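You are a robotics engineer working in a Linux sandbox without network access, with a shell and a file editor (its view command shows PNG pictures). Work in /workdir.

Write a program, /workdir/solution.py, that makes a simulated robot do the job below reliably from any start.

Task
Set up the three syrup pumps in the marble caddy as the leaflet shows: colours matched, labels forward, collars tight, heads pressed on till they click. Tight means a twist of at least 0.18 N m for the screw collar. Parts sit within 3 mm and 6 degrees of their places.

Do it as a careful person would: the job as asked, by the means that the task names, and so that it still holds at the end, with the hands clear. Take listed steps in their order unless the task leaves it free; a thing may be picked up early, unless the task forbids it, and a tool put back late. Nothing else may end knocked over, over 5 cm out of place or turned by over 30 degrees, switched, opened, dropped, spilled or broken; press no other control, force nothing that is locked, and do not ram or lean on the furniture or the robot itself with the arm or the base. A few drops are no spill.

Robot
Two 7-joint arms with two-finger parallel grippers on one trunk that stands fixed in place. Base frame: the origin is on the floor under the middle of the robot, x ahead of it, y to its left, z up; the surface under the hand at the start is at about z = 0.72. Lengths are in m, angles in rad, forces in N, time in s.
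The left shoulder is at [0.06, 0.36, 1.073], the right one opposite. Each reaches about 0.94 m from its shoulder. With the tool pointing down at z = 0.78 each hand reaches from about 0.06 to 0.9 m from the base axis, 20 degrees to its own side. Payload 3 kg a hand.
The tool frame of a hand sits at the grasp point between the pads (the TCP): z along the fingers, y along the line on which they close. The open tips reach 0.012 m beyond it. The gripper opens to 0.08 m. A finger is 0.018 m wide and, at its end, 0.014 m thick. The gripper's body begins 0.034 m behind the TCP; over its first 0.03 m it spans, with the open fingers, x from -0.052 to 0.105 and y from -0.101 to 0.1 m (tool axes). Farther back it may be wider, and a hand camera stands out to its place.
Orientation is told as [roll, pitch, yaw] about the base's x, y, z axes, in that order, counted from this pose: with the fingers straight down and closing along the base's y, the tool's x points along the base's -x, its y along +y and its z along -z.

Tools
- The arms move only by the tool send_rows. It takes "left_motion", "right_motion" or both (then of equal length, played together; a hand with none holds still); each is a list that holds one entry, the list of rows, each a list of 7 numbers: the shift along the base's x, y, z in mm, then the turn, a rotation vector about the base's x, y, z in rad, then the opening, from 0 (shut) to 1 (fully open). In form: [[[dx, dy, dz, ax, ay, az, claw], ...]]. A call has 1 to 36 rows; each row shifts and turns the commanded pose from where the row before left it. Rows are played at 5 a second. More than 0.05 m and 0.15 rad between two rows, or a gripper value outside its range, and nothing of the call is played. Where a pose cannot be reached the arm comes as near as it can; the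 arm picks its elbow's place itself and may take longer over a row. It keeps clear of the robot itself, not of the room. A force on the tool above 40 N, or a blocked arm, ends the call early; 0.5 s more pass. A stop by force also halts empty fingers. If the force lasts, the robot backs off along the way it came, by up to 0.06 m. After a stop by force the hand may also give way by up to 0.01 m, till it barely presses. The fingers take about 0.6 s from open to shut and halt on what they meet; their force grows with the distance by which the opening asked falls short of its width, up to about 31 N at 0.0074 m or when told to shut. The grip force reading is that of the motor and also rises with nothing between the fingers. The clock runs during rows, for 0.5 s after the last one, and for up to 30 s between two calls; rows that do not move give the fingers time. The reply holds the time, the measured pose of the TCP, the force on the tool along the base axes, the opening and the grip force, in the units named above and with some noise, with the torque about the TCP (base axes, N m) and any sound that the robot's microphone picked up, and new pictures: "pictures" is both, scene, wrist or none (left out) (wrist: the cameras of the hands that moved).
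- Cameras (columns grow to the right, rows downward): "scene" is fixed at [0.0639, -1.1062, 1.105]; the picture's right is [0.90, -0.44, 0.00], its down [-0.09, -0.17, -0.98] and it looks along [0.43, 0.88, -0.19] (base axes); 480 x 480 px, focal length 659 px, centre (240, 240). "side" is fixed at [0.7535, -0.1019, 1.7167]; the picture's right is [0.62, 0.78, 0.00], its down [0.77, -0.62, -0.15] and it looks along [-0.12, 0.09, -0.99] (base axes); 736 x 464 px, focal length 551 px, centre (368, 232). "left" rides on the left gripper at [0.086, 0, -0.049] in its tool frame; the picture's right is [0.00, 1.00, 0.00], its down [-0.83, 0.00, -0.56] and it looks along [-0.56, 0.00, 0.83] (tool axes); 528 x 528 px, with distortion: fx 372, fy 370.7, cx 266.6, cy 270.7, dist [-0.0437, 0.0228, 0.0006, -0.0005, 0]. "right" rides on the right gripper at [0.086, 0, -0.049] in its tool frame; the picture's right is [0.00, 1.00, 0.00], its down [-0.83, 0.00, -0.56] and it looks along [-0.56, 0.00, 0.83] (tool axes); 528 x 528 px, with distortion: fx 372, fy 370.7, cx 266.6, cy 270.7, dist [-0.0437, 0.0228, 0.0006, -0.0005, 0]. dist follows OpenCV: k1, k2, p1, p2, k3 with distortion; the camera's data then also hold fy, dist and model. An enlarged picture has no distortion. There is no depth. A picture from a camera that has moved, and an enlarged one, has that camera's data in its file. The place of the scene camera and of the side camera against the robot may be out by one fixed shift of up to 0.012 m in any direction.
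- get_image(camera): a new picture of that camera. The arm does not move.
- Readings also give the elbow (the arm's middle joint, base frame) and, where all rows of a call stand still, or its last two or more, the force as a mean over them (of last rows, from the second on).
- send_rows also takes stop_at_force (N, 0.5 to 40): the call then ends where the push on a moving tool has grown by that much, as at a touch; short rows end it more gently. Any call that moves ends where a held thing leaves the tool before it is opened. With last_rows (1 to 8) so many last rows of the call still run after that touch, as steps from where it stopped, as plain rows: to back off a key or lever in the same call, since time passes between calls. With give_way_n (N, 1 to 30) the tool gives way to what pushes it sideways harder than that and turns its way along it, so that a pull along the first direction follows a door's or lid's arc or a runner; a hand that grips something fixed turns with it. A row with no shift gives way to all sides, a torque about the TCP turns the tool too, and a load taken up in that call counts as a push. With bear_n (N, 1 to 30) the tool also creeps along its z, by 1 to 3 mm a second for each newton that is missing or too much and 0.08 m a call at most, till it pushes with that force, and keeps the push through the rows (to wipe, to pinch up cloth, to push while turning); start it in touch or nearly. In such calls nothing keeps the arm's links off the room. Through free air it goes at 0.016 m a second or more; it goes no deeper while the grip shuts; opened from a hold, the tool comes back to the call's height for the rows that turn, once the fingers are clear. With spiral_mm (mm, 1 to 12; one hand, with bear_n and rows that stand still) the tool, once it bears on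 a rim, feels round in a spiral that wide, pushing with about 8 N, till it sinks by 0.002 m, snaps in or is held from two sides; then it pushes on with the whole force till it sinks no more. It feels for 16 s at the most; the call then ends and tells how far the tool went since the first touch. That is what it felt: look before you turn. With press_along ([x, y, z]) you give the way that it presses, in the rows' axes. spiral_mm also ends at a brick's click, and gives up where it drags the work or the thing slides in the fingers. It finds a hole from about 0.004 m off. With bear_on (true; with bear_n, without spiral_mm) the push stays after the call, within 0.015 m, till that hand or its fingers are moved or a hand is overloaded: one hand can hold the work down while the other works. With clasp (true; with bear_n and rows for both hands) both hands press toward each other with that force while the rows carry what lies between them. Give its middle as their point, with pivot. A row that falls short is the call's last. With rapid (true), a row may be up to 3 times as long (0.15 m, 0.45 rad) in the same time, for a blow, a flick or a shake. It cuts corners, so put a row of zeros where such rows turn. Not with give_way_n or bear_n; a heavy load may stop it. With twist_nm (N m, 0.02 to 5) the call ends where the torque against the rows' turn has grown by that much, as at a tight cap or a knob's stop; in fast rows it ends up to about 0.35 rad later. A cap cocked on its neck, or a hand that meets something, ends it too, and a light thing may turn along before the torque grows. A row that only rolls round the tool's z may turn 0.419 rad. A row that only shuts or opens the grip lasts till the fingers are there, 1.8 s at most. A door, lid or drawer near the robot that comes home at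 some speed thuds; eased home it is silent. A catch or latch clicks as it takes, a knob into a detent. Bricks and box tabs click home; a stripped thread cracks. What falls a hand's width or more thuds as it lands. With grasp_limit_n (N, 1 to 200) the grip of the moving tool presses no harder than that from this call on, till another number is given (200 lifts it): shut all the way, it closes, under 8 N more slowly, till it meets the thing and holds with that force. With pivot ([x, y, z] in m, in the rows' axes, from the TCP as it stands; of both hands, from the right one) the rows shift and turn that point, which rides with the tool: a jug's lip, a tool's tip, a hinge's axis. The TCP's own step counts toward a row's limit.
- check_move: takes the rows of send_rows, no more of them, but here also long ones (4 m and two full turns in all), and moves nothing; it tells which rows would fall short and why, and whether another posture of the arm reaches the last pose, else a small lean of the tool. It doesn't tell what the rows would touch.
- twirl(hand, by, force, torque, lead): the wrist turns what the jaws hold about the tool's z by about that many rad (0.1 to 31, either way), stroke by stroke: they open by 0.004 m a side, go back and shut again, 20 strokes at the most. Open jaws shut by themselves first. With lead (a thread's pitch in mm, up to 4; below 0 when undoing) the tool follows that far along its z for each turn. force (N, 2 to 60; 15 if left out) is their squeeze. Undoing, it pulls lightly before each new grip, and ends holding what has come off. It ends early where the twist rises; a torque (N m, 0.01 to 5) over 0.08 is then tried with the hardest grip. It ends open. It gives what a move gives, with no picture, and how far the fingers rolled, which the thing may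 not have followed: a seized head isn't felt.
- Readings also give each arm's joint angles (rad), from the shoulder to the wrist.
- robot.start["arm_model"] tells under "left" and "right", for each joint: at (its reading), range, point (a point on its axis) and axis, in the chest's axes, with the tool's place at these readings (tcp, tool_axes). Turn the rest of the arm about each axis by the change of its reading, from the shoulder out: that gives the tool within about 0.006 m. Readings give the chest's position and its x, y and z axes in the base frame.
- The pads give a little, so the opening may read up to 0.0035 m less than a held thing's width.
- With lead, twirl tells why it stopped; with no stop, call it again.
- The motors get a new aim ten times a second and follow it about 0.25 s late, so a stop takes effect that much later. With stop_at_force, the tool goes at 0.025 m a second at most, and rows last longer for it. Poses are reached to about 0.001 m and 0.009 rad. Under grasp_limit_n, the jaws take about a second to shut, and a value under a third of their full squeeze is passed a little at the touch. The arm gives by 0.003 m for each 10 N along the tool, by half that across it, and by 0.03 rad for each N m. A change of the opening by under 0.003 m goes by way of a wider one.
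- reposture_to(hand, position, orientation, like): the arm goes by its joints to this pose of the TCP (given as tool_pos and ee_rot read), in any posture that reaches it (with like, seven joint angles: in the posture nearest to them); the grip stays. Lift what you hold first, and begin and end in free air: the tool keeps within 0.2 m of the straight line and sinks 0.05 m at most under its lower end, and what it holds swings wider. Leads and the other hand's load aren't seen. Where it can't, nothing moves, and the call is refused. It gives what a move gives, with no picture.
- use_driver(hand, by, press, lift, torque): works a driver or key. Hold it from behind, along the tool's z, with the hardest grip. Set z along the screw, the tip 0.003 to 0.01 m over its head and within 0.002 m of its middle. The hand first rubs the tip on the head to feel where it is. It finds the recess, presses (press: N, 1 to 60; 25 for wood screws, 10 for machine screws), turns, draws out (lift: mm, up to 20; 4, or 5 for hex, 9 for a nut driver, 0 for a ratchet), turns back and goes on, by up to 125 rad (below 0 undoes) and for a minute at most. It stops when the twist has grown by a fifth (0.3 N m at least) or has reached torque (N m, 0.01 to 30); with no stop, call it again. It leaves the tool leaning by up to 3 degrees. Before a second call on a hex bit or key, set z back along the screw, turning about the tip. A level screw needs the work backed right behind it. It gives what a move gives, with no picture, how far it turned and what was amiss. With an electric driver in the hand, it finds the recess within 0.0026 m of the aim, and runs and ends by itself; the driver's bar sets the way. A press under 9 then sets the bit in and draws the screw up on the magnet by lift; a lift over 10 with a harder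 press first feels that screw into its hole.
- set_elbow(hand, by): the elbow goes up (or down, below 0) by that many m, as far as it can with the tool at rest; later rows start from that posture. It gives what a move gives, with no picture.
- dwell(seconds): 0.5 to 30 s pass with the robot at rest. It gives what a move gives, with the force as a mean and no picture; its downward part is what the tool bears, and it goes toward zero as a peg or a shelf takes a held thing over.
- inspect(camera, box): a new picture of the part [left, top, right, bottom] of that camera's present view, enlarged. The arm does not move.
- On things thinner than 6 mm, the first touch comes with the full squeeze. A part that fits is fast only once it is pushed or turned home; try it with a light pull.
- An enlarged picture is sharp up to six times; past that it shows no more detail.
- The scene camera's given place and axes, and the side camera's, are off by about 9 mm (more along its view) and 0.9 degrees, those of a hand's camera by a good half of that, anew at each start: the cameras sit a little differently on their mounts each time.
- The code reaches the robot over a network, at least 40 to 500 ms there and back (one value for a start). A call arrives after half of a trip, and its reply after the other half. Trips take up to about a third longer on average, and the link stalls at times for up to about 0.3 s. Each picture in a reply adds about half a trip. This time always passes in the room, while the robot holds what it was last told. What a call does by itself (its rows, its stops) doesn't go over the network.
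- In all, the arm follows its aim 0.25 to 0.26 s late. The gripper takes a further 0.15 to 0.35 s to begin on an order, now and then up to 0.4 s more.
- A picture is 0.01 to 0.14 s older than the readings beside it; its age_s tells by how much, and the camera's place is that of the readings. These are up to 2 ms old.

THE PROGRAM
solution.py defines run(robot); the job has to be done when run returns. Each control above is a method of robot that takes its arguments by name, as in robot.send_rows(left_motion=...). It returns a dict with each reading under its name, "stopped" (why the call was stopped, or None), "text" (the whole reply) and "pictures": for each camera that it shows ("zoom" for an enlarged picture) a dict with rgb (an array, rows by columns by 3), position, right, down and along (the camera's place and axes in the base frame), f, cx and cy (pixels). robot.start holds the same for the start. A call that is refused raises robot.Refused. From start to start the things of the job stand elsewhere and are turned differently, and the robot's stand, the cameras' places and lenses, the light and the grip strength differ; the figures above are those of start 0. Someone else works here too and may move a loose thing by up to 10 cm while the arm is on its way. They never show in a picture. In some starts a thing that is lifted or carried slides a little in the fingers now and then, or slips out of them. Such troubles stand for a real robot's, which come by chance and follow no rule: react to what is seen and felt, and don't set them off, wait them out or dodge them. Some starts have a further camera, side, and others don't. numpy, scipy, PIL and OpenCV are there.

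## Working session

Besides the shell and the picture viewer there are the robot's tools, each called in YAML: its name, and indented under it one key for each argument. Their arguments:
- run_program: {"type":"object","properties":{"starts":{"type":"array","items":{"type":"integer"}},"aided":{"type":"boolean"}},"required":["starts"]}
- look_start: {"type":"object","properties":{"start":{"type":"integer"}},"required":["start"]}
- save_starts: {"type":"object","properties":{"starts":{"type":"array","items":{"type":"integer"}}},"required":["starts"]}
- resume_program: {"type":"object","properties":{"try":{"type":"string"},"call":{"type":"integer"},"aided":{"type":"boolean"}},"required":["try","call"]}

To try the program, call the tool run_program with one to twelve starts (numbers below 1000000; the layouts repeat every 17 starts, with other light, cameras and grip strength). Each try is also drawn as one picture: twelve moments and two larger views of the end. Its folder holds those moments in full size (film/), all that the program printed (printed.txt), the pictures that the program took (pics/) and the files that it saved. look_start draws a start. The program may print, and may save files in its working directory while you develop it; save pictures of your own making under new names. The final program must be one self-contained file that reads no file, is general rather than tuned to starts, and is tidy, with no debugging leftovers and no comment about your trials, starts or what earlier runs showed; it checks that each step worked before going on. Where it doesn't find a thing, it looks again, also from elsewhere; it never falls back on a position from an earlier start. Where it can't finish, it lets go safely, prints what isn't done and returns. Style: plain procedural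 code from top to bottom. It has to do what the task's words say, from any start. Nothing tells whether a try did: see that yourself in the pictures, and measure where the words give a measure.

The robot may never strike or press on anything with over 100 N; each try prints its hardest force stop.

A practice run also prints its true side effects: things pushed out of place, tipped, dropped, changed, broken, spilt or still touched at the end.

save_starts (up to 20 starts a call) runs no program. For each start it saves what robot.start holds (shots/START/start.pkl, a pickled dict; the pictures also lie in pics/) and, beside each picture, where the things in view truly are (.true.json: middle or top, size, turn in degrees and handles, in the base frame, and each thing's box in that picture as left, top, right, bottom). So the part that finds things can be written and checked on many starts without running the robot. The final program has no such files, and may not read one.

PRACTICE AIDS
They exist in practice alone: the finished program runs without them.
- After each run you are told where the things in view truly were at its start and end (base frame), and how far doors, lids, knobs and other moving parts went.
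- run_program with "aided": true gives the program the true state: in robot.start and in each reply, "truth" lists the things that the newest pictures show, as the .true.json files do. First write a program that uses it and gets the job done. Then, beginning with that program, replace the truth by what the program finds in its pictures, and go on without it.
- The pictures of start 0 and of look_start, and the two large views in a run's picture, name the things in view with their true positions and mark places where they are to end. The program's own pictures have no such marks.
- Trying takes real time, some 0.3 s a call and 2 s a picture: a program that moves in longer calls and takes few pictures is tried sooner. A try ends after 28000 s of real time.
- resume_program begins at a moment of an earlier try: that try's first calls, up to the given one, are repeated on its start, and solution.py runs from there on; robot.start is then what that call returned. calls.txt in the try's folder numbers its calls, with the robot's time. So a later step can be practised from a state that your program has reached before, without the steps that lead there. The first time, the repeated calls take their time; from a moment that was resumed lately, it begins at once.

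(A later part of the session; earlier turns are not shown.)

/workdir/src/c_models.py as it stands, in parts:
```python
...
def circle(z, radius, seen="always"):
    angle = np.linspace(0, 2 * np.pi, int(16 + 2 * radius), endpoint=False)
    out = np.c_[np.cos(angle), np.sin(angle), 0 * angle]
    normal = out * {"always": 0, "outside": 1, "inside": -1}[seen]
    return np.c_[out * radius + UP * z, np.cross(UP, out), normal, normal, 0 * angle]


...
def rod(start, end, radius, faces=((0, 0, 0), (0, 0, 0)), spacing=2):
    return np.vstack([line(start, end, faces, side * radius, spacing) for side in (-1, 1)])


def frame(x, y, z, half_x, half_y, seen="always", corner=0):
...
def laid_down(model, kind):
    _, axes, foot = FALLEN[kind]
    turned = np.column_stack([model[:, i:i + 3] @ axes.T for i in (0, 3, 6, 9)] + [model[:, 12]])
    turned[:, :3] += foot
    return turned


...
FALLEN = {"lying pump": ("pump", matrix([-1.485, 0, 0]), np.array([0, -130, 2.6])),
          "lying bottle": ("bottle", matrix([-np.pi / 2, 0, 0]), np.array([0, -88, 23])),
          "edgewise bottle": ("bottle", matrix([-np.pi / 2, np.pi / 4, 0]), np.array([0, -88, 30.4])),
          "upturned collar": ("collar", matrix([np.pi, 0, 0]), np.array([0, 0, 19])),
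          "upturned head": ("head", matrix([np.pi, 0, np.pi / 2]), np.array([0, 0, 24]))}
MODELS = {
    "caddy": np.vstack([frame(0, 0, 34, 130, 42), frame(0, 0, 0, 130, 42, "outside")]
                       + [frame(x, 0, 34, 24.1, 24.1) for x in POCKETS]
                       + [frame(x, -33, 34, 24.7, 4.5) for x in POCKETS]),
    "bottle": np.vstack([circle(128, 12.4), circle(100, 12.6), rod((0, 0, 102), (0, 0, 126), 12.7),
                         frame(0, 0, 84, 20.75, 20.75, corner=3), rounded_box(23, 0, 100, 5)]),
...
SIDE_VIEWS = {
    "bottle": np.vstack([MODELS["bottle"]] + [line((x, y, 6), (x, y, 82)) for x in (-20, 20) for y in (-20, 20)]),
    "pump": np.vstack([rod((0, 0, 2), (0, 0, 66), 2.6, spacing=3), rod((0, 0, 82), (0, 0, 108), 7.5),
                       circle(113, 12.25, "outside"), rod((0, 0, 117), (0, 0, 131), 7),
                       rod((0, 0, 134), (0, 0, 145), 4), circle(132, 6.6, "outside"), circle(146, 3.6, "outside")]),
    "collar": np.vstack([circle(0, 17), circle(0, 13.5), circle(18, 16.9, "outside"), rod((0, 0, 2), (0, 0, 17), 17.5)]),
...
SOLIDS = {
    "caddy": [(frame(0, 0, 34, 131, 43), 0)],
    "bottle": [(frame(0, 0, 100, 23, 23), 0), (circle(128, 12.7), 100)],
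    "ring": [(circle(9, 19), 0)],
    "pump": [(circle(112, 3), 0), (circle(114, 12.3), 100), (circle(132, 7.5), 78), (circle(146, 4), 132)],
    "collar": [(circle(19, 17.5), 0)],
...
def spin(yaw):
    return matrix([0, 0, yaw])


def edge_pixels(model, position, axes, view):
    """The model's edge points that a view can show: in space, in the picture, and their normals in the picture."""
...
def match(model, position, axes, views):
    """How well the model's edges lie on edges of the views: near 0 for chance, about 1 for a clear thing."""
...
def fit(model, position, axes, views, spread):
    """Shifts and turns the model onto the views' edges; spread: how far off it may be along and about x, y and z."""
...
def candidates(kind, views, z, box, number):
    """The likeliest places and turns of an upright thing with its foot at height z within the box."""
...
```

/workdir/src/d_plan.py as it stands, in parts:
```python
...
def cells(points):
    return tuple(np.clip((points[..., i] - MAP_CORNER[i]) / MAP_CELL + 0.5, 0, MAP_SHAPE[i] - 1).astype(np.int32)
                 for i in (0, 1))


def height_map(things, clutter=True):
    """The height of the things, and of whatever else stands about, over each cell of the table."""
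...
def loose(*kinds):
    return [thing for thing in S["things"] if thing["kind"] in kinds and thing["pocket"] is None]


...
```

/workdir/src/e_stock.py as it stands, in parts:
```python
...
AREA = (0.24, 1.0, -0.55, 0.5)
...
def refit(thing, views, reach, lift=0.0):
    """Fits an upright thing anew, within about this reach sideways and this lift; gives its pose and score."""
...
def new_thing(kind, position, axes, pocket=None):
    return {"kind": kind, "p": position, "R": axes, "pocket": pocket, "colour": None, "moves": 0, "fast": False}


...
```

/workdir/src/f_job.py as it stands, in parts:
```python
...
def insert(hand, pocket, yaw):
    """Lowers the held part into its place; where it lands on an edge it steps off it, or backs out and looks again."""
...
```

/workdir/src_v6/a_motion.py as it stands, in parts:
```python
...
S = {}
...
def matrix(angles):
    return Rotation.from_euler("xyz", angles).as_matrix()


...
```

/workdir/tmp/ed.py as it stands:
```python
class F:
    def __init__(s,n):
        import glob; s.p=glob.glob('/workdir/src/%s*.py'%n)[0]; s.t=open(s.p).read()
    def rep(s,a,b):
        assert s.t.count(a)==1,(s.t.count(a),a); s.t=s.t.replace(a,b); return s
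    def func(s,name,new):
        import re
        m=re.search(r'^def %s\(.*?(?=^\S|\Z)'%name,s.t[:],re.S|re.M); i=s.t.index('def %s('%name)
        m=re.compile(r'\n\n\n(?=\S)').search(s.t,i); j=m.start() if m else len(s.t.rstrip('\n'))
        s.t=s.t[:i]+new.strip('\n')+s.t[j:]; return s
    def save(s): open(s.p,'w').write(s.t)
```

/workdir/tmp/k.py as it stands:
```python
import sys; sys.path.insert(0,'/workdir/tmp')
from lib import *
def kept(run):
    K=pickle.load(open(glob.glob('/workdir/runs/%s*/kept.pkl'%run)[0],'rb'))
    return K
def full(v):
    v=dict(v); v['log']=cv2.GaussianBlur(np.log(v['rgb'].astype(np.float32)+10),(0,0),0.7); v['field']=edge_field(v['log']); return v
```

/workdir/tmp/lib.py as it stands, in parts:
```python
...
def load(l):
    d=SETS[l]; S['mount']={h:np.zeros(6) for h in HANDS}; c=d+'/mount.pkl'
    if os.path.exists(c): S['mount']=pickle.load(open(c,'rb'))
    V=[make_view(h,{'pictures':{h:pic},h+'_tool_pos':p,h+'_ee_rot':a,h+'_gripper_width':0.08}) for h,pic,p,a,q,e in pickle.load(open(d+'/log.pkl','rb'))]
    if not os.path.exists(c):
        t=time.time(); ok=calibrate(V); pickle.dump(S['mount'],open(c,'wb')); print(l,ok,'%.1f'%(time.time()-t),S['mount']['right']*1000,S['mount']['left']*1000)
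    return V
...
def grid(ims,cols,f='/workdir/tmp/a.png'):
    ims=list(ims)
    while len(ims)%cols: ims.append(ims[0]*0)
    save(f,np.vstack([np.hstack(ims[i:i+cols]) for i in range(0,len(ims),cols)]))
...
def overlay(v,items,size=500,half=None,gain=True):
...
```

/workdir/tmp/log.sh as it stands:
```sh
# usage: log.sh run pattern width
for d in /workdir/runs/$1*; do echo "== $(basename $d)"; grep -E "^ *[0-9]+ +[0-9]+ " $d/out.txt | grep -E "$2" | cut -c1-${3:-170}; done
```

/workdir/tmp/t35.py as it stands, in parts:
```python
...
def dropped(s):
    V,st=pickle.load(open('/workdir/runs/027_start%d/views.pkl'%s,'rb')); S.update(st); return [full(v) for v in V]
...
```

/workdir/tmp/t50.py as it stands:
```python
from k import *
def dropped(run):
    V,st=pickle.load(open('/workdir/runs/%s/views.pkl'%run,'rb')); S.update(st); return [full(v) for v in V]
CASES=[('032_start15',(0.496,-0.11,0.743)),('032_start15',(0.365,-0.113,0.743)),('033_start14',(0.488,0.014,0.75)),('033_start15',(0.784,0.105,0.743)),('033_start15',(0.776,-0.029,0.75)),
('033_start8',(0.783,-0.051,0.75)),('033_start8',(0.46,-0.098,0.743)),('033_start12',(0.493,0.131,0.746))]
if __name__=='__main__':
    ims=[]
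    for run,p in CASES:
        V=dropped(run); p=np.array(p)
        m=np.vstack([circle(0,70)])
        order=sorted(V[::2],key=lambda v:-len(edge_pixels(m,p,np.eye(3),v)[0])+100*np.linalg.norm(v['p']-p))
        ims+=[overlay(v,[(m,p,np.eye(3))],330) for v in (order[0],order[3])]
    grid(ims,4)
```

```bash
cd /workdir; sh tmp/log.sh 039 "TROUBLE|FLIPPED|DROP|upturned|hold " 130; cat > tmp/t60.py <<'EOF'
from t50 import *
CASES=[('039_start0','c',(0.409,-0.189,0.729)),('039_start0','h',(0.376,-0.534,0.732)),('039_start0','c',(0.456,0.08,0.729)),('039_start0','h',(0.414,0.217,0.729)),('039_start0','c',(0.459,-0.034,0.738)),('039_start0','h',(0.398,-0.12,0.729)),
('039_start8','c',(0.394,-0.293,0.729)),('039_start8','h',(0.413,-0.21,0.732)),('039_start8','c',(0.536,-0.212,0.729)),('039_start8','h',(0.613,-0.225,0.732)),('039_start8','c',(0.476,-0.057,0.729)),('039_start8','h',(0.482,-0.342,0.729)),
('039_start16','c',(0.647,-0.167,0.748)),('039_start16','h',(0.333,-0.488,0.729)),('039_start16','c',(0.374,0.169,0.729)),('039_start16','h',(0.376,-0.283,0.732)),('039_start16','h',(0.376,-0.48,0.729)),
('039_start14','c',(0.546,-0.27,0.729)),('039_start14','c',(0.382,-0.216,0.729)),('039_start14','h',(0.391,-0.331,0.747)),('039_start14','h',(0.406,-0.044,0.732))]
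if __name__=='__main__':
    ims=[]; last=None
    for run,k,p in CASES:
        if run!=last: V=None; V,st=pickle.load(open('/workdir/runs/%s/views.pkl'%run,'rb')); last=run
        p=np.array(p); m=np.vstack([circle(0,32)])[::8]
        order=sorted(V,key=lambda v:-10*len(edge_pixels(m,p,np.eye(3),v)[0])+100*np.linalg.norm(v['p']-p))
        ims.append(overlay(order[0],[(m,p,np.eye(3))],220))
    grid(ims,6)
EOF
cd tmp; export OMP_NUM_THREADS=1 OPENBLAS_NUM_THREADS=1; python t60.py
```

```text
== 039_start0
 220   64   hold 0.0 0.98 0.98 0.0339 #2
 271   80   hold 0.5 1.02 1.02 0.034 #5
 281   85   confirm a loose upturned collar 1.16 1.16 [ 0.41  -0.189  0.72 ] shift [0.023 0.025 0.   ] 0.3 #6
 281   85 FLIPPED a loose upturned collar [ 0.41  -0.189  0.72 ] -149.79430973028087
 326  101 DROP a loose head [ 0.41  -0.029  0.72 ] 0.9169636148940693 [ 0.452 -0.19   0.   ]
 376  122 DROP a loose head [ 0.41  -0.279  0.72 ] 0.9164478048696625 [-0.616  0.063  0.   ]
 423  142 DROP a loose head [0.41  0.171 0.72 ] 0.9365907295579712 [-0.262  0.188  0.   ]
 464  160 DROP a loose collar [ 0.51  -0.179  0.72 ] 0.9085905552816028 [ 0.644 -0.026  0.   ]
 509  180 DROP a loose collar [0.5   0.011 0.72 ] 0.8942985816897426 [ 0.292 -0.041  0.   ]
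== 039_start14
 209   66   hold 0.0 1.08 1.08 0.0249 #2
 256   82   hold 0.0 1.03 1.03 0.0198 #5
 266   87   confirm a loose upturned head 1.12 1.12 [ 0.395 -0.038  0.72 ] shift [-1.358  1.642  0.   ] 1.4 #6
 266   87 FLIPPED a loose upturned head [ 0.395 -0.038  0.72 ] 173.89997048907708
 310  103 DROP a loose head [ 0.447 -0.21   0.72 ] 0.9368329965041778 [-0.265  0.238  0.   ]
 356  122 DROP a loose head [0.387 0.14  0.72 ] 0.9075953422287594 [-0.574  0.178  0.   ]
 398  139 DROP a loose collar [ 0.387 -0.12   0.72 ] 0.8778125479366495 [-0.448 -0.284  0.   ]
 439  157 DROP a loose collar [ 0.477 -0.     0.72 ] 0.9185021799217384 [-0.242  0.102  0.   ]
== 039_start16
 204   66   hold -0.5 0.97 0.97 0.025 #3
 250   81   hold 0.0 1.19 1.19 0.0208 #6
 258   86   confirm a loose upturned head 1.33 1.33 [ 0.375 -0.271  0.72 ] shift [0.545 0.001 0.   ] 2.5 #7
 258   86 FLIPPED a loose upturned head [ 0.375 -0.271  0.72 ] 96.56300259940045
 296  100   hold 0.5 1.16 1.16 0.0334 #10
 340  114   hold -0.5 0.99 0.99 0.0339 #13
 348  119   confirm a loose upturned collar 1.19 1.19 [0.375 0.169 0.72 ] shift [0.481 0.098 0.   ] -1.6 #14
 348  119 FLIPPED a loose upturned collar [0.375 0.169 0.72 ] -121.2985764012526
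 382  134 DROP a loose head [ 0.374 -0.191  0.72 ] 0.9054329779935099 [-0.647  0.227  0.   ]
 418  151 DROP a loose head [ 0.454 -0.321  0.72 ] 0.9242527007103293 [0.566 0.279 0.   ]
 470  170 DROP a loose collar [ 0.504 -0.071  0.72 ] 0.906067046674218 [ 0.471 -0.207  0.   ]
 519  188 DROP a loose collar [ 0.544 -0.151  0.72 ] 0.9354107659215067 [-0.583 -0.219  0.   ]
== 039_start8
 215   72   hold -0.5 1.09 1.09 0.0247 #2
 260   86   hold 1.0 1.18 1.18 0.0211 #5
 268   91   confirm a loose upturned head 1.24 1.24 [ 0.425 -0.211  0.719] shift [ 1.193 -0.079  0.   ] 1.4 #6
 268   91 FLIPPED a loose upturned head [ 0.425 -0.211  0.719] -8.123834463311779
 298  105   hold -0.5 1.24 1.24 0.0338 #9
 344  122   hold 1.0 1.01 1.01 0.034 #12
 352  127   confirm a loose upturned collar 1.18 1.18 [ 0.394 -0.292  0.719] shift [-0.313  0.109  0.   ] 0.2 #13
 352  127 FLIPPED a loose upturned collar [ 0.394 -0.292  0.719] -139.48060597715005
 389  146 DROP a loose head [ 0.505 -0.172  0.719] 0.9306058508844911 [-0.305 -0.056  0.   ]
 426  163 DROP a loose head [ 0.405 -0.122  0.719] 0.9345940615214121 [ 0.634 -0.174  0.   ]
 470  184 DROP a loose collar [ 0.485 -0.312  0.719] 0.8947220825530877 [0.698 0.276 0.   ]
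 510  201 DROP a loose collar [ 0.485 -0.082  0.719] 0.8818872580650753 [0.207 0.054 0.   ]
```

View /workdir/tmp/a.png

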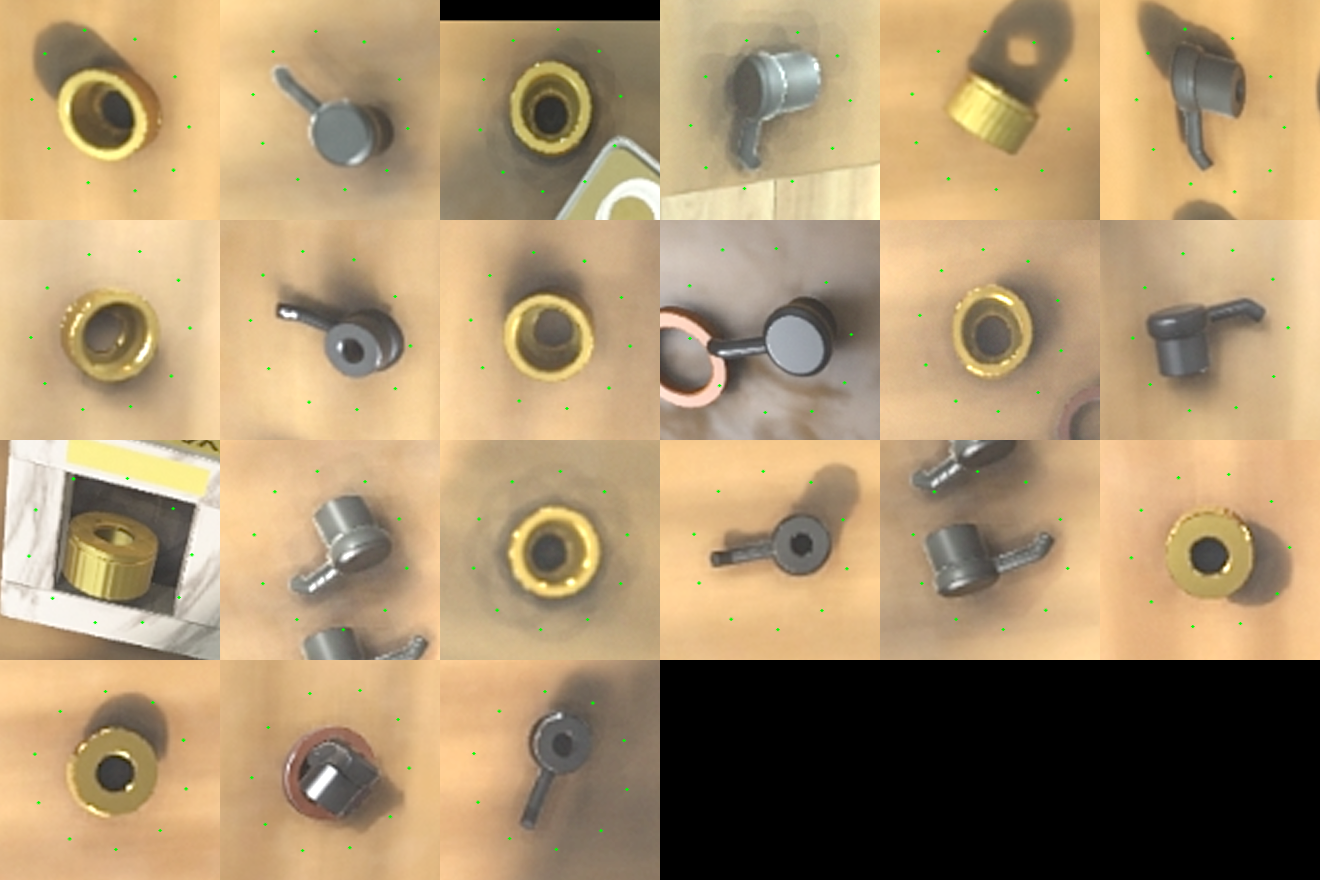

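```bash
cd /workdir; python - <<'EOF'
import re,glob,numpy as np
D={}
for f in glob.glob('runs/0[23]*/out.txt'):
    seen=set()
    for l in open(f):
        m=re.search(r'find (\w+) \[(.*)\]',l)
        if m and m[1] not in seen and m[1]!='caddy':
            seen.add(m[1]); v=[float(x) for x in m[2].split()]+[0,0,0,0]
            D.setdefault(m[1],[]).append((v[2],v[3]))
for k,v in D.items():
    v=np.array(v); print(k,len(v),'third lowest',np.sort(v[:,0])[:6],'fourth highest',np.sort(v[:,1])[-5:])
EOF
cat > tmp/t61.py <<'EOF'
from t60 import *
M=np.vstack([circle(24,11,"outside"),circle(22.3,12.9,"outside"),circle(15,12.9,"outside"),circle(0,10.8,"outside"),rod((0,0,1),(0,0,14),11),rod((0,0,16),(0,0,22),13),rod((0,-14,19.4),(0,-30,19.4),2.9),rod((0,-33,18.5),(0,-37,14.5),2.6)])
ims=[]
for run,k,p in CASES:
    if k!='h' or p[2]!=0.729: continue
    V=None; V=dropped(run)[::2]; p=np.array(p); best=[]
    for s in (-1,1):
        for yaw in np.radians(np.arange(0,360,10)):
            R=spin(yaw)@matrix([np.pi/2,s*1.28,0]); q=p-R@np.array([0,-0.0125,0.012])
            best.append((match(M,q,R,V),s,yaw))
    _,s,yaw=max(best); R=spin(yaw)@matrix([np.pi/2,s*1.28,0]); q=p-R@np.array([0,-0.0125,0.012])
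    q,R,sc=fit(M,q,R,V,[0.002]*3+[0.1]*3); q,R,sc=fit(M,q,R,V,[0.001]*3+[0.05]*3)
    print(run,s,'%.2f'%sc,'foot h %.1f'%((q[2]-S['table'])*1000),'axis slope %.1f spout slope %.1f'%(np.degrees(np.arcsin(R[2,2])),np.degrees(np.arcsin(-R[2,1]))),(q+R@[0,-0.0125,0.012]-p)*1000)
    order=sorted(V,key=lambda v:-0.3*len(edge_pixels(M,q,R,v)[0])+100*np.linalg.norm(v['p']-p))
    ims+=[overlay(v,[(M,q,R)],300) for v in order[:2]]
grid(ims,4)
EOF
cd tmp; export OMP_NUM_THREADS=1 OPENBLAS_NUM_THREADS=1; python t61.py
```

```text
bottle 73 third lowest [0.89  0.957 0.96  0.966 0.998 0.999] fourth highest [0.5   0.513 0.958 1.153 1.186]
pump 73 third lowest [0.902 0.914 0.936 0.948 0.957 0.964] fourth highest [0.614 0.616 0.639 0.652 0.687]
collar 73 third lowest [1.13  1.155 1.2   1.203 1.228 1.258] fourth highest [0.876 0.883 0.887 0.889 0.91 ]
ring 73 third lowest [0.947 0.95  0.953 0.953 0.954 0.956] fourth highest [0.945 0.946 0.957 0.96  0.961]
head 73 third lowest [0.938 0.956 0.958 0.965 0.979 0.991] fourth highest [0.664 0.667 0.679 0.685 0.697]
039_start0 -1 0.73 foot h 12.7 axis slope 3.1 spout slope -16.3 [-1.11  0.19  0.49]
039_start0 -1 0.77 foot h 10.7 axis slope 6.2 spout slope -14.6 [ 0.42  0.15 -0.51]
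039_start8 1 0.93 foot h 10.5 axis slope 3.5 spout slope -15.5 [ 0.33  0.03 -1.82]
039_start16 1 0.62 foot h 11.5 axis slope -3.4 spout slope -14.4 [-1.12 -0.7  -1.11]
039_start16 -1 0.66 foot h 15.6 axis slope -5.6 spout slope -13.0 [-0.93  1.16  2.83]
```

View /workdir/tmp/a.png

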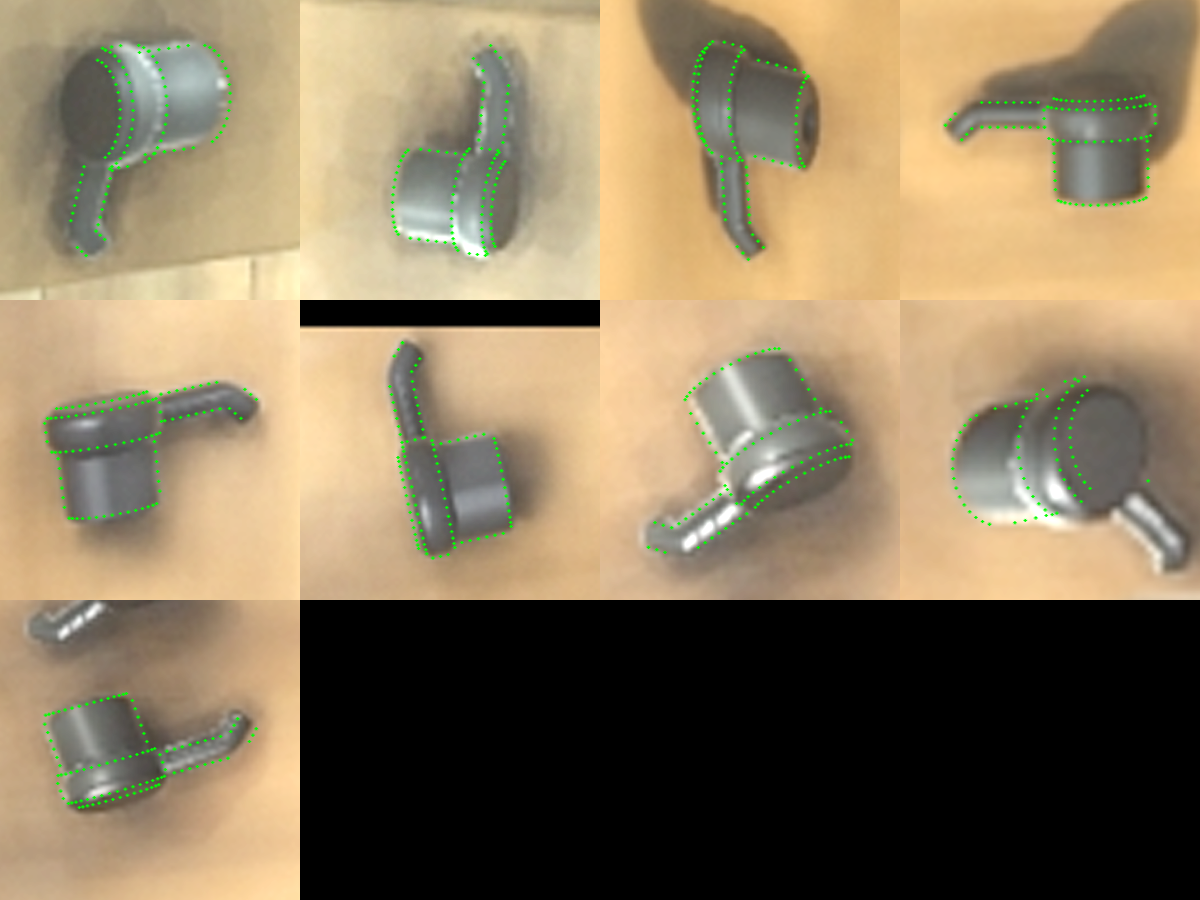

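```bash
cd /workdir; cat > tmp/e9.py <<'EOF'
import sys; sys.path.insert(0,'/workdir/tmp')
from ed import F
F('a_').rep('''def shoulder(hand):''','''def spin(yaw):
    return matrix([0, 0, yaw])


def heading(axes):
    return math.atan2(axes[1, 0] - axes[0, 1], axes[0, 0] + axes[1, 1])


def shoulder(hand):''').save()
c=F('c_')
c.rep('''def heading(axes):
    return math.atan2(axes[1, 0] - axes[0, 1], axes[0, 0] + axes[1, 1])


def spin(yaw):
    return matrix([0, 0, yaw])


''','')
c.rep('''          "upturned collar": ("collar", matrix''','''          "lying collar": ("collar", matrix([np.pi / 2, 0, 0]), np.array([0, -3, 17.5])),
          "left-lying head": ("head", matrix([1.49, 0, 0]) @ spin(-1.3), np.array([0, -2, 11.3])),
          "right-lying head": ("head", matrix([1.49, 0, 0]) @ spin(1.3), np.array([0, -2, 11.3])),
          "upturned collar": ("collar", matrix''')
c.rep('''                       rod((0, -14, 19.4), (0, -32, 19.4), 2.9)]),
}
SIDE_VIEWS''','''                       rod((0, -14, 19.4), (0, -32, 19.4), 2.9)]),
    "upturned collar": np.vstack([circle(19, 17), circle(19, 13.5), circle(1, 16.9, "outside"),
                                  rod((0, 0, 2), (0, 0, 17), 17.5)]),
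    "upturned head": np.vstack([circle(24, 10.8), circle(24, 4.6), circle(1.7, 12.9, "outside"),
                                rod((0, 0, 11), (0, 0, 23), 11), rod((-14, 0, 4.6), (-32, 0, 4.6), 2.9)]),
}
SIDE_VIEWS''')
c.rep('''    "collar": np.vstack([circle(0, 17), circle(0, 13.5), circle(18, 16.9, "outside"), rod((0, 0, 2), (0, 0, 17), 17.5)]),
    "head": np.vstack([circle(0, 10.8), circle(0, 4.6), circle(22.3, 12.9, "outside"), rod((0, 0, 1), (0, 0, 13), 11),
                       rod((0, -14, 19.4), (0, -32, 19.4), 2.9)]),
''','''    "collar": np.vstack([circle(0.3, 17.2, "outside"), circle(18.7, 17.2, "outside"), rod((0, 0, 1), (0, 0, 18), 17.5)]),
    "head": np.vstack([circle(23.6, 11.7, "outside"), circle(0.2, 10.8, "outside"), rod((0, 0, 1), (0, 0, 13), 11),
                       rod((0, -15, 19.4), (0, -31, 19.4), 2.9)]),
''')
c.rep('''kind) for kind in FALLEN})''','''kind) for kind in FALLEN if kind not in MODELS})''')
c.rep('''    "upturned collar": [(circle(19, 17.5), 0)],
''','''    "lying collar": [(frame(0, -12.5, 35, 17.5, 9.5), 0)],
    "left-lying head": [(frame(0, -14, 26, 13, 12), 0), (frame(-26, -19, 12, 13, 5), 0)],
    "right-lying head": [(frame(0, -14, 26, 13, 12), 0), (frame(26, -19, 12, 13, 5), 0)],
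    "upturned collar": [(circle(19, 17.5), 0)],
''')
c.rep('''(frame(-24, 0, 11, 15, 3), 0)],
}
''','''(frame(-24, 0, 11, 15, 3), 0)],
}
HEIGHT = {kind: max(top[0, 2] for top, _ in SOLIDS[kind]) / 1000 for kind in SOLIDS}
UPTURNED = ("upturned collar", "upturned head")
ROUND = ("ring", "pump", "collar", "upturned collar")
LONG = ("caddy", "lying pump", "lying bottle", "edgewise bottle")
''')
c.rep('''    model, long = MODELS[kind], kind == "caddy" or kind in FALLEN
    step = 0.002 if long else 0.001
    level = model[(abs(model[:, 5]) < 0.1) & ~model[:, 6:12].any(1)].copy()
''','''    model, (step, turn_step) = MODELS[kind], (0.002, 2) if kind in LONG else (0.001, 6 if kind == "bottle" else 8)
    on_top = ~model[:, 6:12].any(1) | (model[:, [8, 11]].min(1) > 0.8)
    level = model[(abs(model[:, 5]) < (0.1 if kind in LONG else 0.5)) & on_top]
''')
c.rep('''    yaws = np.radians(np.arange(*{"bottle": (0, 90, 6), "head": (0, 360, 8)}.get(kind, (0, 360, 2) if long else (1,))))
''','''    yaws = np.radians(np.arange(0, 1 if kind in ROUND else 90 if kind == "bottle" else 360, turn_step))
''')
c.save()
d=F('d_')
i=d.t.index('HEIGHT = {'); j=d.t.index("# The heights of a part's foot"); d.t=d.t[:i]+d.t[j:]
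d.save()
F('e_').rep('''TURN_PER_SHIFT = {"caddy": 6, "bottle": 20, "head": 35, **dict.fromkeys(FALLEN, 12)}''','''TURN_PER_SHIFT = {**dict.fromkeys(ROUND, 0), **dict.fromkeys(LONG, 12), "caddy": 6, "bottle": 20}''').rep('''TURN_PER_SHIFT.get(thing["kind"], 0)''','''TURN_PER_SHIFT.get(thing["kind"], 35)''').rep('''         "upturned collar": 0.8,''','''         "lying collar": 0.8, "left-lying head": 0.7, "right-lying head": 0.7, "upturned collar": 0.8,''').save()
EOF
python tmp/e9.py; cat > tmp/t62.py <<'EOF'
from t60 import *
KINDS=sys.argv[1].split(',')
for run in sys.argv[2:]:
    V=None; V=dropped(run)[::2]; S['reply']={'t':0}; S['held']=None
    base=[t for t in S['things'] if t['kind'] in('caddy','pump') or (t['kind']=='bottle' and t['colour'] is not None)]; rings=loose('ring')
    C=[(i,k,np.array(p)) for i,(r,k,p) in enumerate(CASES) if r==run]
    for kind in [k for k in MODELS if any(q in k for q in KINDS)]:
        S['things']=base+(rings if 'head' in kind else []); t0=time.time(); out=[]
        for n,(p,R) in enumerate(candidates(kind,V,S['table'],AREA,10)):
            if height_map(S['things'],False)[cells(p)]==0:
                p,R,sc=refit(new_thing(kind,p,R),V,0.003,0.001)
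                near=[k+str(i) for i,k,q in C if np.linalg.norm((q-p)[:2])<0.028]+['ring' for t in rings if np.linalg.norm(t['p']-p)<0.03]
                out.append((sc,'%.2f:%s/%d'%(sc,near[0] if near else '-',n)))
        print(run[4:],'%-17s'%kind,'%2.0fs'%(time.time()-t0),*[s for _,s in sorted(out)[::-1][:7]],flush=True)
EOF
cd tmp; export OMP_NUM_THREADS=1 OPENBLAS_NUM_THREADS=1; (python t62.py head,collar 039_start0 039_start8 > o1.txt 2>&1 &  python t62.py head,collar 039_start16 039_start14 > o2.txt 2>&1; wait); cat o1.txt o2.txt
```

```text
start0 collar             3s 0.89:c2/0 0.82:c0/2 0.82:ring/1 0.71:ring/3 0.71:c0/9 0.68:ring/6 0.43:h3/8
start0 head               5s 1.05:h1/4 0.97:c2/1 0.96:c0/0 0.53:h3/2 0.50:h5/3 0.41:-/7 0.39:-/6
start0 upturned collar    2s 1.26:c2/0 1.16:c0/1 0.93:ring/2 0.85:ring/3 0.74:ring/4
start0 upturned head      4s 0.67:-/0 0.55:-/1 0.54:-/2 0.49:h3/5 0.44:-/9 0.39:-/7 0.38:-/3
start0 lying collar       4s 1.12:c4/1 1.11:c4/0 0.75:-/3 0.68:-/7 0.67:-/4 0.38:c2/9
start0 left-lying head    6s 0.76:-/3 0.67:-/7 0.65:-/5 0.65:-/6 0.64:-/9 0.62:-/0 0.62:-/2
start0 right-lying head   6s 0.98:h5/0 0.83:h3/4 0.74:-/5 0.66:-/9 0.66:-/1 0.64:-/6 0.61:-/2
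start8 collar             2s 0.77:ring/3 0.76:ring/2 0.75:c6/4 0.71:c8/0 0.71:c10/1 0.57:h11/8 0.54:h9/9
start8 head               5s 1.18:h9/0 0.96:c6/2 0.93:h7/1 0.91:c8/3 0.88:c10/4 0.50:h11/8 0.49:-/7
start8 upturned collar    2s 1.08:c6/2 1.07:c10/1 1.06:c8/0 0.90:ring/3 0.83:ring/4 0.69:ring/9 0.55:h9/5
start8 upturned head      4s 1.17:h7/0 0.81:h9/1 0.59:-/9 0.59:-/2 0.56:-/3 0.44:-/8 0.38:-/4
start8 lying collar       4s 0.75:-/5 0.75:-/2 0.73:-/0 0.73:-/7 0.71:-/6 0.64:-/4
start8 left-lying head    6s 1.10:h11/0 0.72:-/3 0.71:-/2 0.67:-/4 0.66:-/6 0.65:-/7 0.65:-/8
start8 right-lying head   7s 0.72:-/0 0.68:-/4 0.67:-/2 0.67:-/9 0.67:-/7 0.66:-/5 0.63:-/3
start16 collar             3s 0.86:c14/0 0.77:ring/1 0.77:ring/2 0.73:ring/3 0.43:-/9 0.41:h15/8 0.36:-/7
start16 head               4s 0.94:c14/1 0.86:h15/0 0.53:-/7 0.46:-/8 0.42:-/3 0.39:-/4
start16 upturned collar    1s 1.23:c14/0 0.90:ring/2 0.90:ring/1 0.80:ring/3 0.43:-/8
start16 upturned head      4s 1.14:h15/0 0.65:-/1 0.56:-/3 0.55:-/2 0.40:-/6 0.40:-/5 0.38:-/4
start16 lying collar       3s 0.76:-/2 0.71:-/8
start16 left-lying head    6s 0.75:h15/2 0.73:-/0 0.72:-/5 0.72:-/4 0.67:-/6 0.65:-/1 0.64:-/3
start16 right-lying head   7s 0.71:-/7 0.71:-/3 0.71:-/1 0.69:-/8 0.67:-/9 0.63:-/5 0.63:-/2
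start14 collar             2s 1.47:-/0 1.37:c17/1 1.27:c18/2 0.81:ring/3 0.76:h19/8 0.73:ring/6 0.58:h20/9
start14 head               4s 0.90:h20/0 0.73:c18/3 0.71:-/1 0.68:c17/2 0.44:-/5 0.44:-/4 0.41:-/7
start14 upturned collar    2s 0.95:-/0 0.90:ring/1 0.87:c17/2 0.85:c18/3 0.82:ring/4 0.77:h19/8
start14 upturned head      4s 1.09:h20/0 0.62:-/1 0.57:c17/4 0.55:-/3 0.55:-/2 0.48:-/5 0.41:-/7
start14 lying collar       4s 0.79:-/3 0.79:-/7 0.73:-/6 0.50:-/0 0.49:-/1 0.35:-/9
start14 left-lying head    6s 0.74:-/2 0.70:-/3 0.69:-/6 0.69:-/1 0.67:-/0 0.67:-/5 0.66:-/4
start14 right-lying head   7s 0.74:-/3 0.71:-/4 0.67:-/0 0.65:-/8 0.60:-/9 0.58:-/1 0.51:-/6
```

```bash
cd /workdir/tmp; cat > t63.py <<'EOF'
from t60 import *
B=[circle(23.6,11.7,"outside"),circle(0.2,10.8,"outside"),rod((0,0,1),(0,0,13),11),rod((0,-15,19.4),(0,-31,19.4),2.9)]
VAR={'base':B,'noz':B+[rod((0,-33.5,18.3),(0,-37.5,14.3),2.6,spacing=1.4)],
'noz+cap':B+[rod((0,-33.5,18.3),(0,-37.5,14.3),2.6,spacing=1.4),rod((0,0,16),(0,0,22),13,spacing=1)],
'full':[circle(23.6,11.7),circle(0.2,10.8)]+B[2:]+[rod((0,-33.5,18.3),(0,-37.5,14.3),2.6,spacing=1.4)]}
for run in sys.argv[1:]:
    V=None; V=dropped(run)[::2]; S['reply']={'t':0}; S['held']=None
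    S['things']=[t for t in S['things'] if t['kind'] in('caddy','pump','ring') or (t['kind']=='bottle' and t['colour'] is not None)]
    C=[(i,k,np.array(p)) for i,(r,k,p) in enumerate(CASES) if r==run]
    for var in VAR:
      out=[]; t0=time.time()
      for kind in ('left-lying head','right-lying head'):
        MODELS[kind]=laid_down(np.vstack(VAR[var]),kind)
        for n,(p,R) in enumerate(candidates(kind,V,S['table'],AREA,30)):
            if height_map(S['things'],False)[cells(p)]==0:
                p,R,sc=refit(new_thing(kind,p,R),V,0.003,0.001); mid=p+R@(FALLEN[kind][2]+FALLEN[kind][1]@[0,-12.5,12])/1000
                near=[k+str(i) for i,k,q in C if np.linalg.norm((q-mid)[:2])<0.02]
                out.append((sc,'%.2f:%s/%d'%(sc,near[0] if near else '(%.2f %.2f)'%tuple(p[:2]),n)))
      print(run[4:],'%-8s'%var,'%2.0fs'%(time.time()-t0),*[s for _,s in sorted(out)[::-1][:6]],flush=True)
EOF
export OMP_NUM_THREADS=1 OPENBLAS_NUM_THREADS=1; (python t63.py 039_start0 039_start8 > o1.txt 2>&1 &  python t63.py 039_start16 > o2.txt 2>&1; wait); cat o1.txt o2.txt
```

```text
start0 base     18s 0.98:h5/0 0.83:h3/4 0.76:(0.66 -0.38)/3 0.74:(0.66 -0.38)/5 0.69:(0.62 -0.43)/16 0.69:(0.54 -0.38)/12
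start0 noz      21s 0.93:h5/0 0.82:h3/11 0.75:(0.66 -0.38)/0 0.64:(0.66 -0.38)/23 0.63:(0.62 -0.43)/16 0.62:(0.64 -0.40)/9
start0 noz+cap  25s 0.87:h5/0 0.78:h3/3 0.64:c0/4 0.57:(0.76 -0.43)/29 0.55:(0.66 -0.38)/29 0.54:c2/24
start0 full     28s 0.91:h5/0 0.79:h3/17 0.76:(0.66 -0.38)/0 0.70:(0.66 -0.38)/2 0.67:(0.60 -0.38)/3 0.65:(0.55 -0.38)/9
start8 base     19s 1.10:h11/0 0.72:(0.57 -0.43)/3 0.72:(0.56 -0.43)/0 0.71:(0.63 -0.43)/11 0.71:(0.56 -0.43)/2 0.68:(0.57 -0.43)/4
start8 noz      22s 1.07:h11/0 0.67:(0.56 -0.43)/8 0.67:(0.63 -0.43)/29 0.66:(0.57 -0.43)/20 0.65:(0.76 -0.43)/13 0.64:(0.68 -0.43)/24
start8 noz+cap  23s 1.03:h11/0 0.73:(0.49 -0.33)/22 0.60:h11/16 0.60:(0.55 -0.42)/19 0.56:h9/24 0.56:h7/9
start8 full     25s 0.95:h11/0 0.59:h9/13 0.58:(0.57 -0.38)/18 0.57:h9/16 0.56:(0.54 -0.43)/5 0.56:h7/8
start16 base     17s 0.75:h15/2 0.73:(0.62 -0.43)/0 0.72:(0.57 -0.38)/5 0.72:(0.55 -0.38)/4 0.71:(0.58 -0.38)/10 0.71:(0.60 -0.38)/18
start16 noz      20s 0.69:h15/3 0.68:(0.75 -0.43)/15 0.68:(0.66 -0.38)/16 0.67:(0.56 -0.38)/26 0.66:(0.62 -0.43)/5 0.65:(0.57 -0.38)/19
start16 noz+cap  23s 0.62:h15/4 0.59:(0.76 -0.40)/17 0.54:(0.76 -0.43)/9 0.50:(0.51 -0.43)/25 0.50:h15/28 0.49:(0.78 -0.44)/29
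start16 full     27s 0.70:(0.66 -0.38)/2 0.70:(0.55 -0.38)/8 0.68:h15/20 0.68:(0.74 -0.40)/13 0.67:(0.55 -0.38)/24 0.66:(0.60 -0.38)/8
```

```bash
cd /workdir; ls; wc -l src/*; ls tmp | tail -40
```

```text
build.py
mkexp.py
pics
runs
shots
solution.py
src
src_v1
src_v2
src_v3
src_v4
src_v5
src_v6
start0
tmp
  157 src/a_motion.py
  168 src/b_vision.py
  271 src/c_models.py
  470 src/d_plan.py
   68 src/debug.py
  251 src/e_stock.py
  433 src/f_job.py
 1818 total
t36.py
t37.py
t38.py
t39.py
t4.py
t40.py
t41.py
t42.py
t43.py
t44.py
t45.py
t46.py
t47.py
t48.py
t5.py
t50.py
t51.py
t52.py
t53.py
t54.py
t6.py
t60.py
t61.py
t62.py
t63.py
t7.py
t8.py
t9.py
t9a.txt
t9b.txt
top.txt
truth.py
x1.py
x2.py
x3.py
x4.py
x5.py
x6.py
x7.py
x8.py
```

```bash
cd /workdir; cat src/a_motion.py; cat build.py
```

```text
"""Sets up three syrup pumps in the marble caddy: bottles, neck rings, pumps, collars and heads, in that order.

The hand cameras survey the table, and edge models of the parts are fitted to their pictures. For each part a hand
and a grip with enough room are chosen; the part is looked at again from close by, taken, aimed by sight and lowered
by feel. Collars are screwed down to a set twist and heads pressed till they click. A step that fails raises Trouble:
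the hand then puts down what it holds, the table is surveyed anew and the job goes on from there.
"""
import itertools
import math

import cv2
import numpy as np
from scipy import fft
from scipy.optimize import least_squares
from scipy.spatial.transform import Rotation


# ---------------------------------------------------------------- Moving the arms

HANDS = ("right", "left")
SIDE = {"right": -1, "left": 1}
UP = np.array([0.0, 0.0, 1.0])
TOOL_DOWN = np.diag([-1.0, 1.0, -1.0])
STILL = [[0] * 6]
UPPER_ARM, FOREARM, WRIST_LENGTH = 0.3266, 0.3928, 0.207
CAMERA_PLACE, CAMERA_AXIS = np.array([0.086, 0.0, -0.049]), np.array([-0.56, 0.0, 0.83])
PARK = (0.36, 0.55, 1.12)
# The poses of a survey: x, y (toward the hand's own side), z, pitch, yaw (as for the right hand).
STATIONS = [(0.46, 0.29, 1.08, 0.40, 0.0), (0.46, 0.08, 1.08, 0.40, 0.0), (0.62, 0.06, 1.08, 0.20, 0.0),
            (0.67, 0.29, 1.08, 0.25, 0.0), (0.62, 0.16, 1.05, 0.15, -1.3), (0.60, 0.10, 0.99, -0.15, 0.4),
            (0.56, 0.26, 1.07, 0.20, 1.6), (0.72, 0.27, 1.07, 0.30, 1.6), (0.76, 0.08, 1.07, 0.45, 3.3),
            (0.79, 0.28, 1.07, 0.45, 3.1)]
STATION_SHIFTS = [(0, 0, 0), (-0.02, 0.02, -0.1), (-0.05, -0.03, -0.3), (0.01, 0.06, 0.1)]

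# The state of the job: the robot, its last reply, the hand at work, what it holds, and the things on the table.
# A thing has a kind, a place p (the middle of its foot), axes R and, once it is fitted, a pocket.
S = {}


class Trouble(Exception):
    """Something is not as it should be."""


def call(name, **arguments):
    S["reply"] = getattr(S["robot"], name)(**arguments)
    return S["reply"]


def wrap(angle):
    return (angle + np.pi) % (2 * np.pi) - np.pi


def matrix(angles):
    return Rotation.from_euler("xyz", angles).as_matrix()


def spin(yaw):
    return matrix([0, 0, yaw])


def heading(axes):
    return math.atan2(axes[1, 0] - axes[0, 1], axes[0, 0] + axes[1, 1])


def shoulder(hand):
    return np.array([0.06, 0.36 * SIDE[hand], 1.073])


def bearing(hand, position):
    """The direction from a shoulder to a point, seen from above."""
    away = np.asarray(position) - shoulder(hand)
    return np.arctan2(away[..., 1], away[..., 0])


def unwind(hand, position, yaw):
    """The same yaw, give or take full turns, nearest to the middle of the wrist's range."""
    middle = bearing(hand, position) - SIDE[hand] * np.pi / 4
    return middle + wrap(yaw - middle)


def tool(hand):
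    """The hand's position and angles, with the yaw counted as the wrist is wound."""
    position = np.array(S["reply"][hand + "_tool_pos"], float)
    angles = np.array(S["reply"][hand + "_ee_rot"], float)
    joints = S["reply"][hand + "_joint angles"]
    guess = bearing(hand, position) + SIDE[hand] * (joints[6] + joints[4] * math.cos(joints[5]))
    angles[2] = guess + wrap(angles[2] - guess)
    return position, angles


def send(hand, rows, **options):
    rows = [[float(value) for value in row] + [S["claw"][hand]] for row in rows]
    pictures = options.pop("pictures", "none")
    while True:
        reply = call("send_rows", **{hand + "_motion": [rows[:36]]}, **options,
                     pictures=pictures if len(rows) <= 36 else "none")
        rows = rows[36:]
        if reply["stopped"] or not rows:
            return reply


def route(start, start_angles, position, angles):
    """A smooth way between two poses on which the wrist goes straight, so that it stays within reach."""
    distance, turn = np.linalg.norm(position - start), np.linalg.norm(angles - start_angles)
    count = math.ceil(1.5 * max(distance / 0.035, turn / 0.13, 0.6))
    share = np.linspace(0, 1, count + 1)[:, None]
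    share = share * share * (3 - 2 * share)
    turns = Rotation.from_euler("xyz", start_angles + share * (angles - start_angles))
    lean = turns.apply(UP * WRIST_LENGTH) * [1, 1, 0]
    return start + lean[0] + share * (position + lean[-1] - start - lean[0]) - lean, turns


def move(hand, position, angles, rest=2, **options):
    points, turns = route(*tool(hand), np.array(position, float), np.array(angles, float))
    rows = np.c_[np.diff(points, axis=0) * 1000, (turns[1:] * turns[:-1].inv()).as_rotvec()]
    reply = send(hand, list(rows) + STILL * rest, **options)
    if reply["stopped"]:
        raise Trouble(reply["stopped"])
    return reply


def rise(hand, by, **options):
    position, angles = tool(hand)
    return move(hand, position + UP * by, angles, **options)


def settle(hand, position, angles, within=0.0005):
    """Corrects the hand's pose till the readings agree with it."""
    for _ in range(4):
        now, now_angles = tool(hand)
        if np.linalg.norm((now - position) * [1, 1, 0.5]) < within and abs(now_angles - angles).max() < 0.008:
            break
        move(hand, position, angles)
    if np.linalg.norm(tool(hand)[0] - position) > 0.005:
        raise Trouble("the %s hand doesn't get to its place" % hand)


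def set_jaws(hand, opening, **options):
    S["claw"][hand] = min(opening / 0.08, 1.0)
    return send(hand, STILL * 3, **options)[hand + "_gripper_width"]


def lower(hand, position, angles, force, step):
    """Goes down to a pose step by step, holding the line; tells whether it met something on the way."""
    free = S["reply"][hand + "_force"][2]
    for _ in range(60):
        now, now_angles = tool(hand)
        drop = min(now[2] - position[2], step)
        if drop < 0.0004:
            break
        shift = np.r_[0.7 * (position - now)[:2], -drop] * 1000
        turn = 0.5 * Rotation.from_matrix(matrix(angles) @ matrix(now_angles).T).as_rotvec()
        count = math.ceil(drop / 0.003)
        reply = send(hand, [np.r_[shift, turn] / count] * count, stop_at_force=force)
        if reply["stopped"] or reply[hand + "_force"][2] - free > force + 1:
            return True
    return False
import base64, glob, pickle, sys
text = "".join(open(f).read() for f in sorted(glob.glob('/workdir/src/[a-z]_*.py')))
if 'final' in sys.argv:
    text = "".join(line for line in text.splitlines(True) if not line.strip().startswith('note('))
else:
    text += open('/workdir/src/debug.py').read()
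    if 'resume' in sys.argv:
        snaps = pickle.load(open('/workdir/runs/%s/snaps.pkl' % sys.argv[2], 'rb'))
        text = text.replace('RESUME = None', 'RESUME = %r' % base64.b64encode(snaps[int(sys.argv[3])]).decode())
if 'exp' in sys.argv:
    text += open(sys.argv[-1]).read()
open('/workdir/solution.py', 'w').write(text)
print(len(text.splitlines()), 'lines')
```

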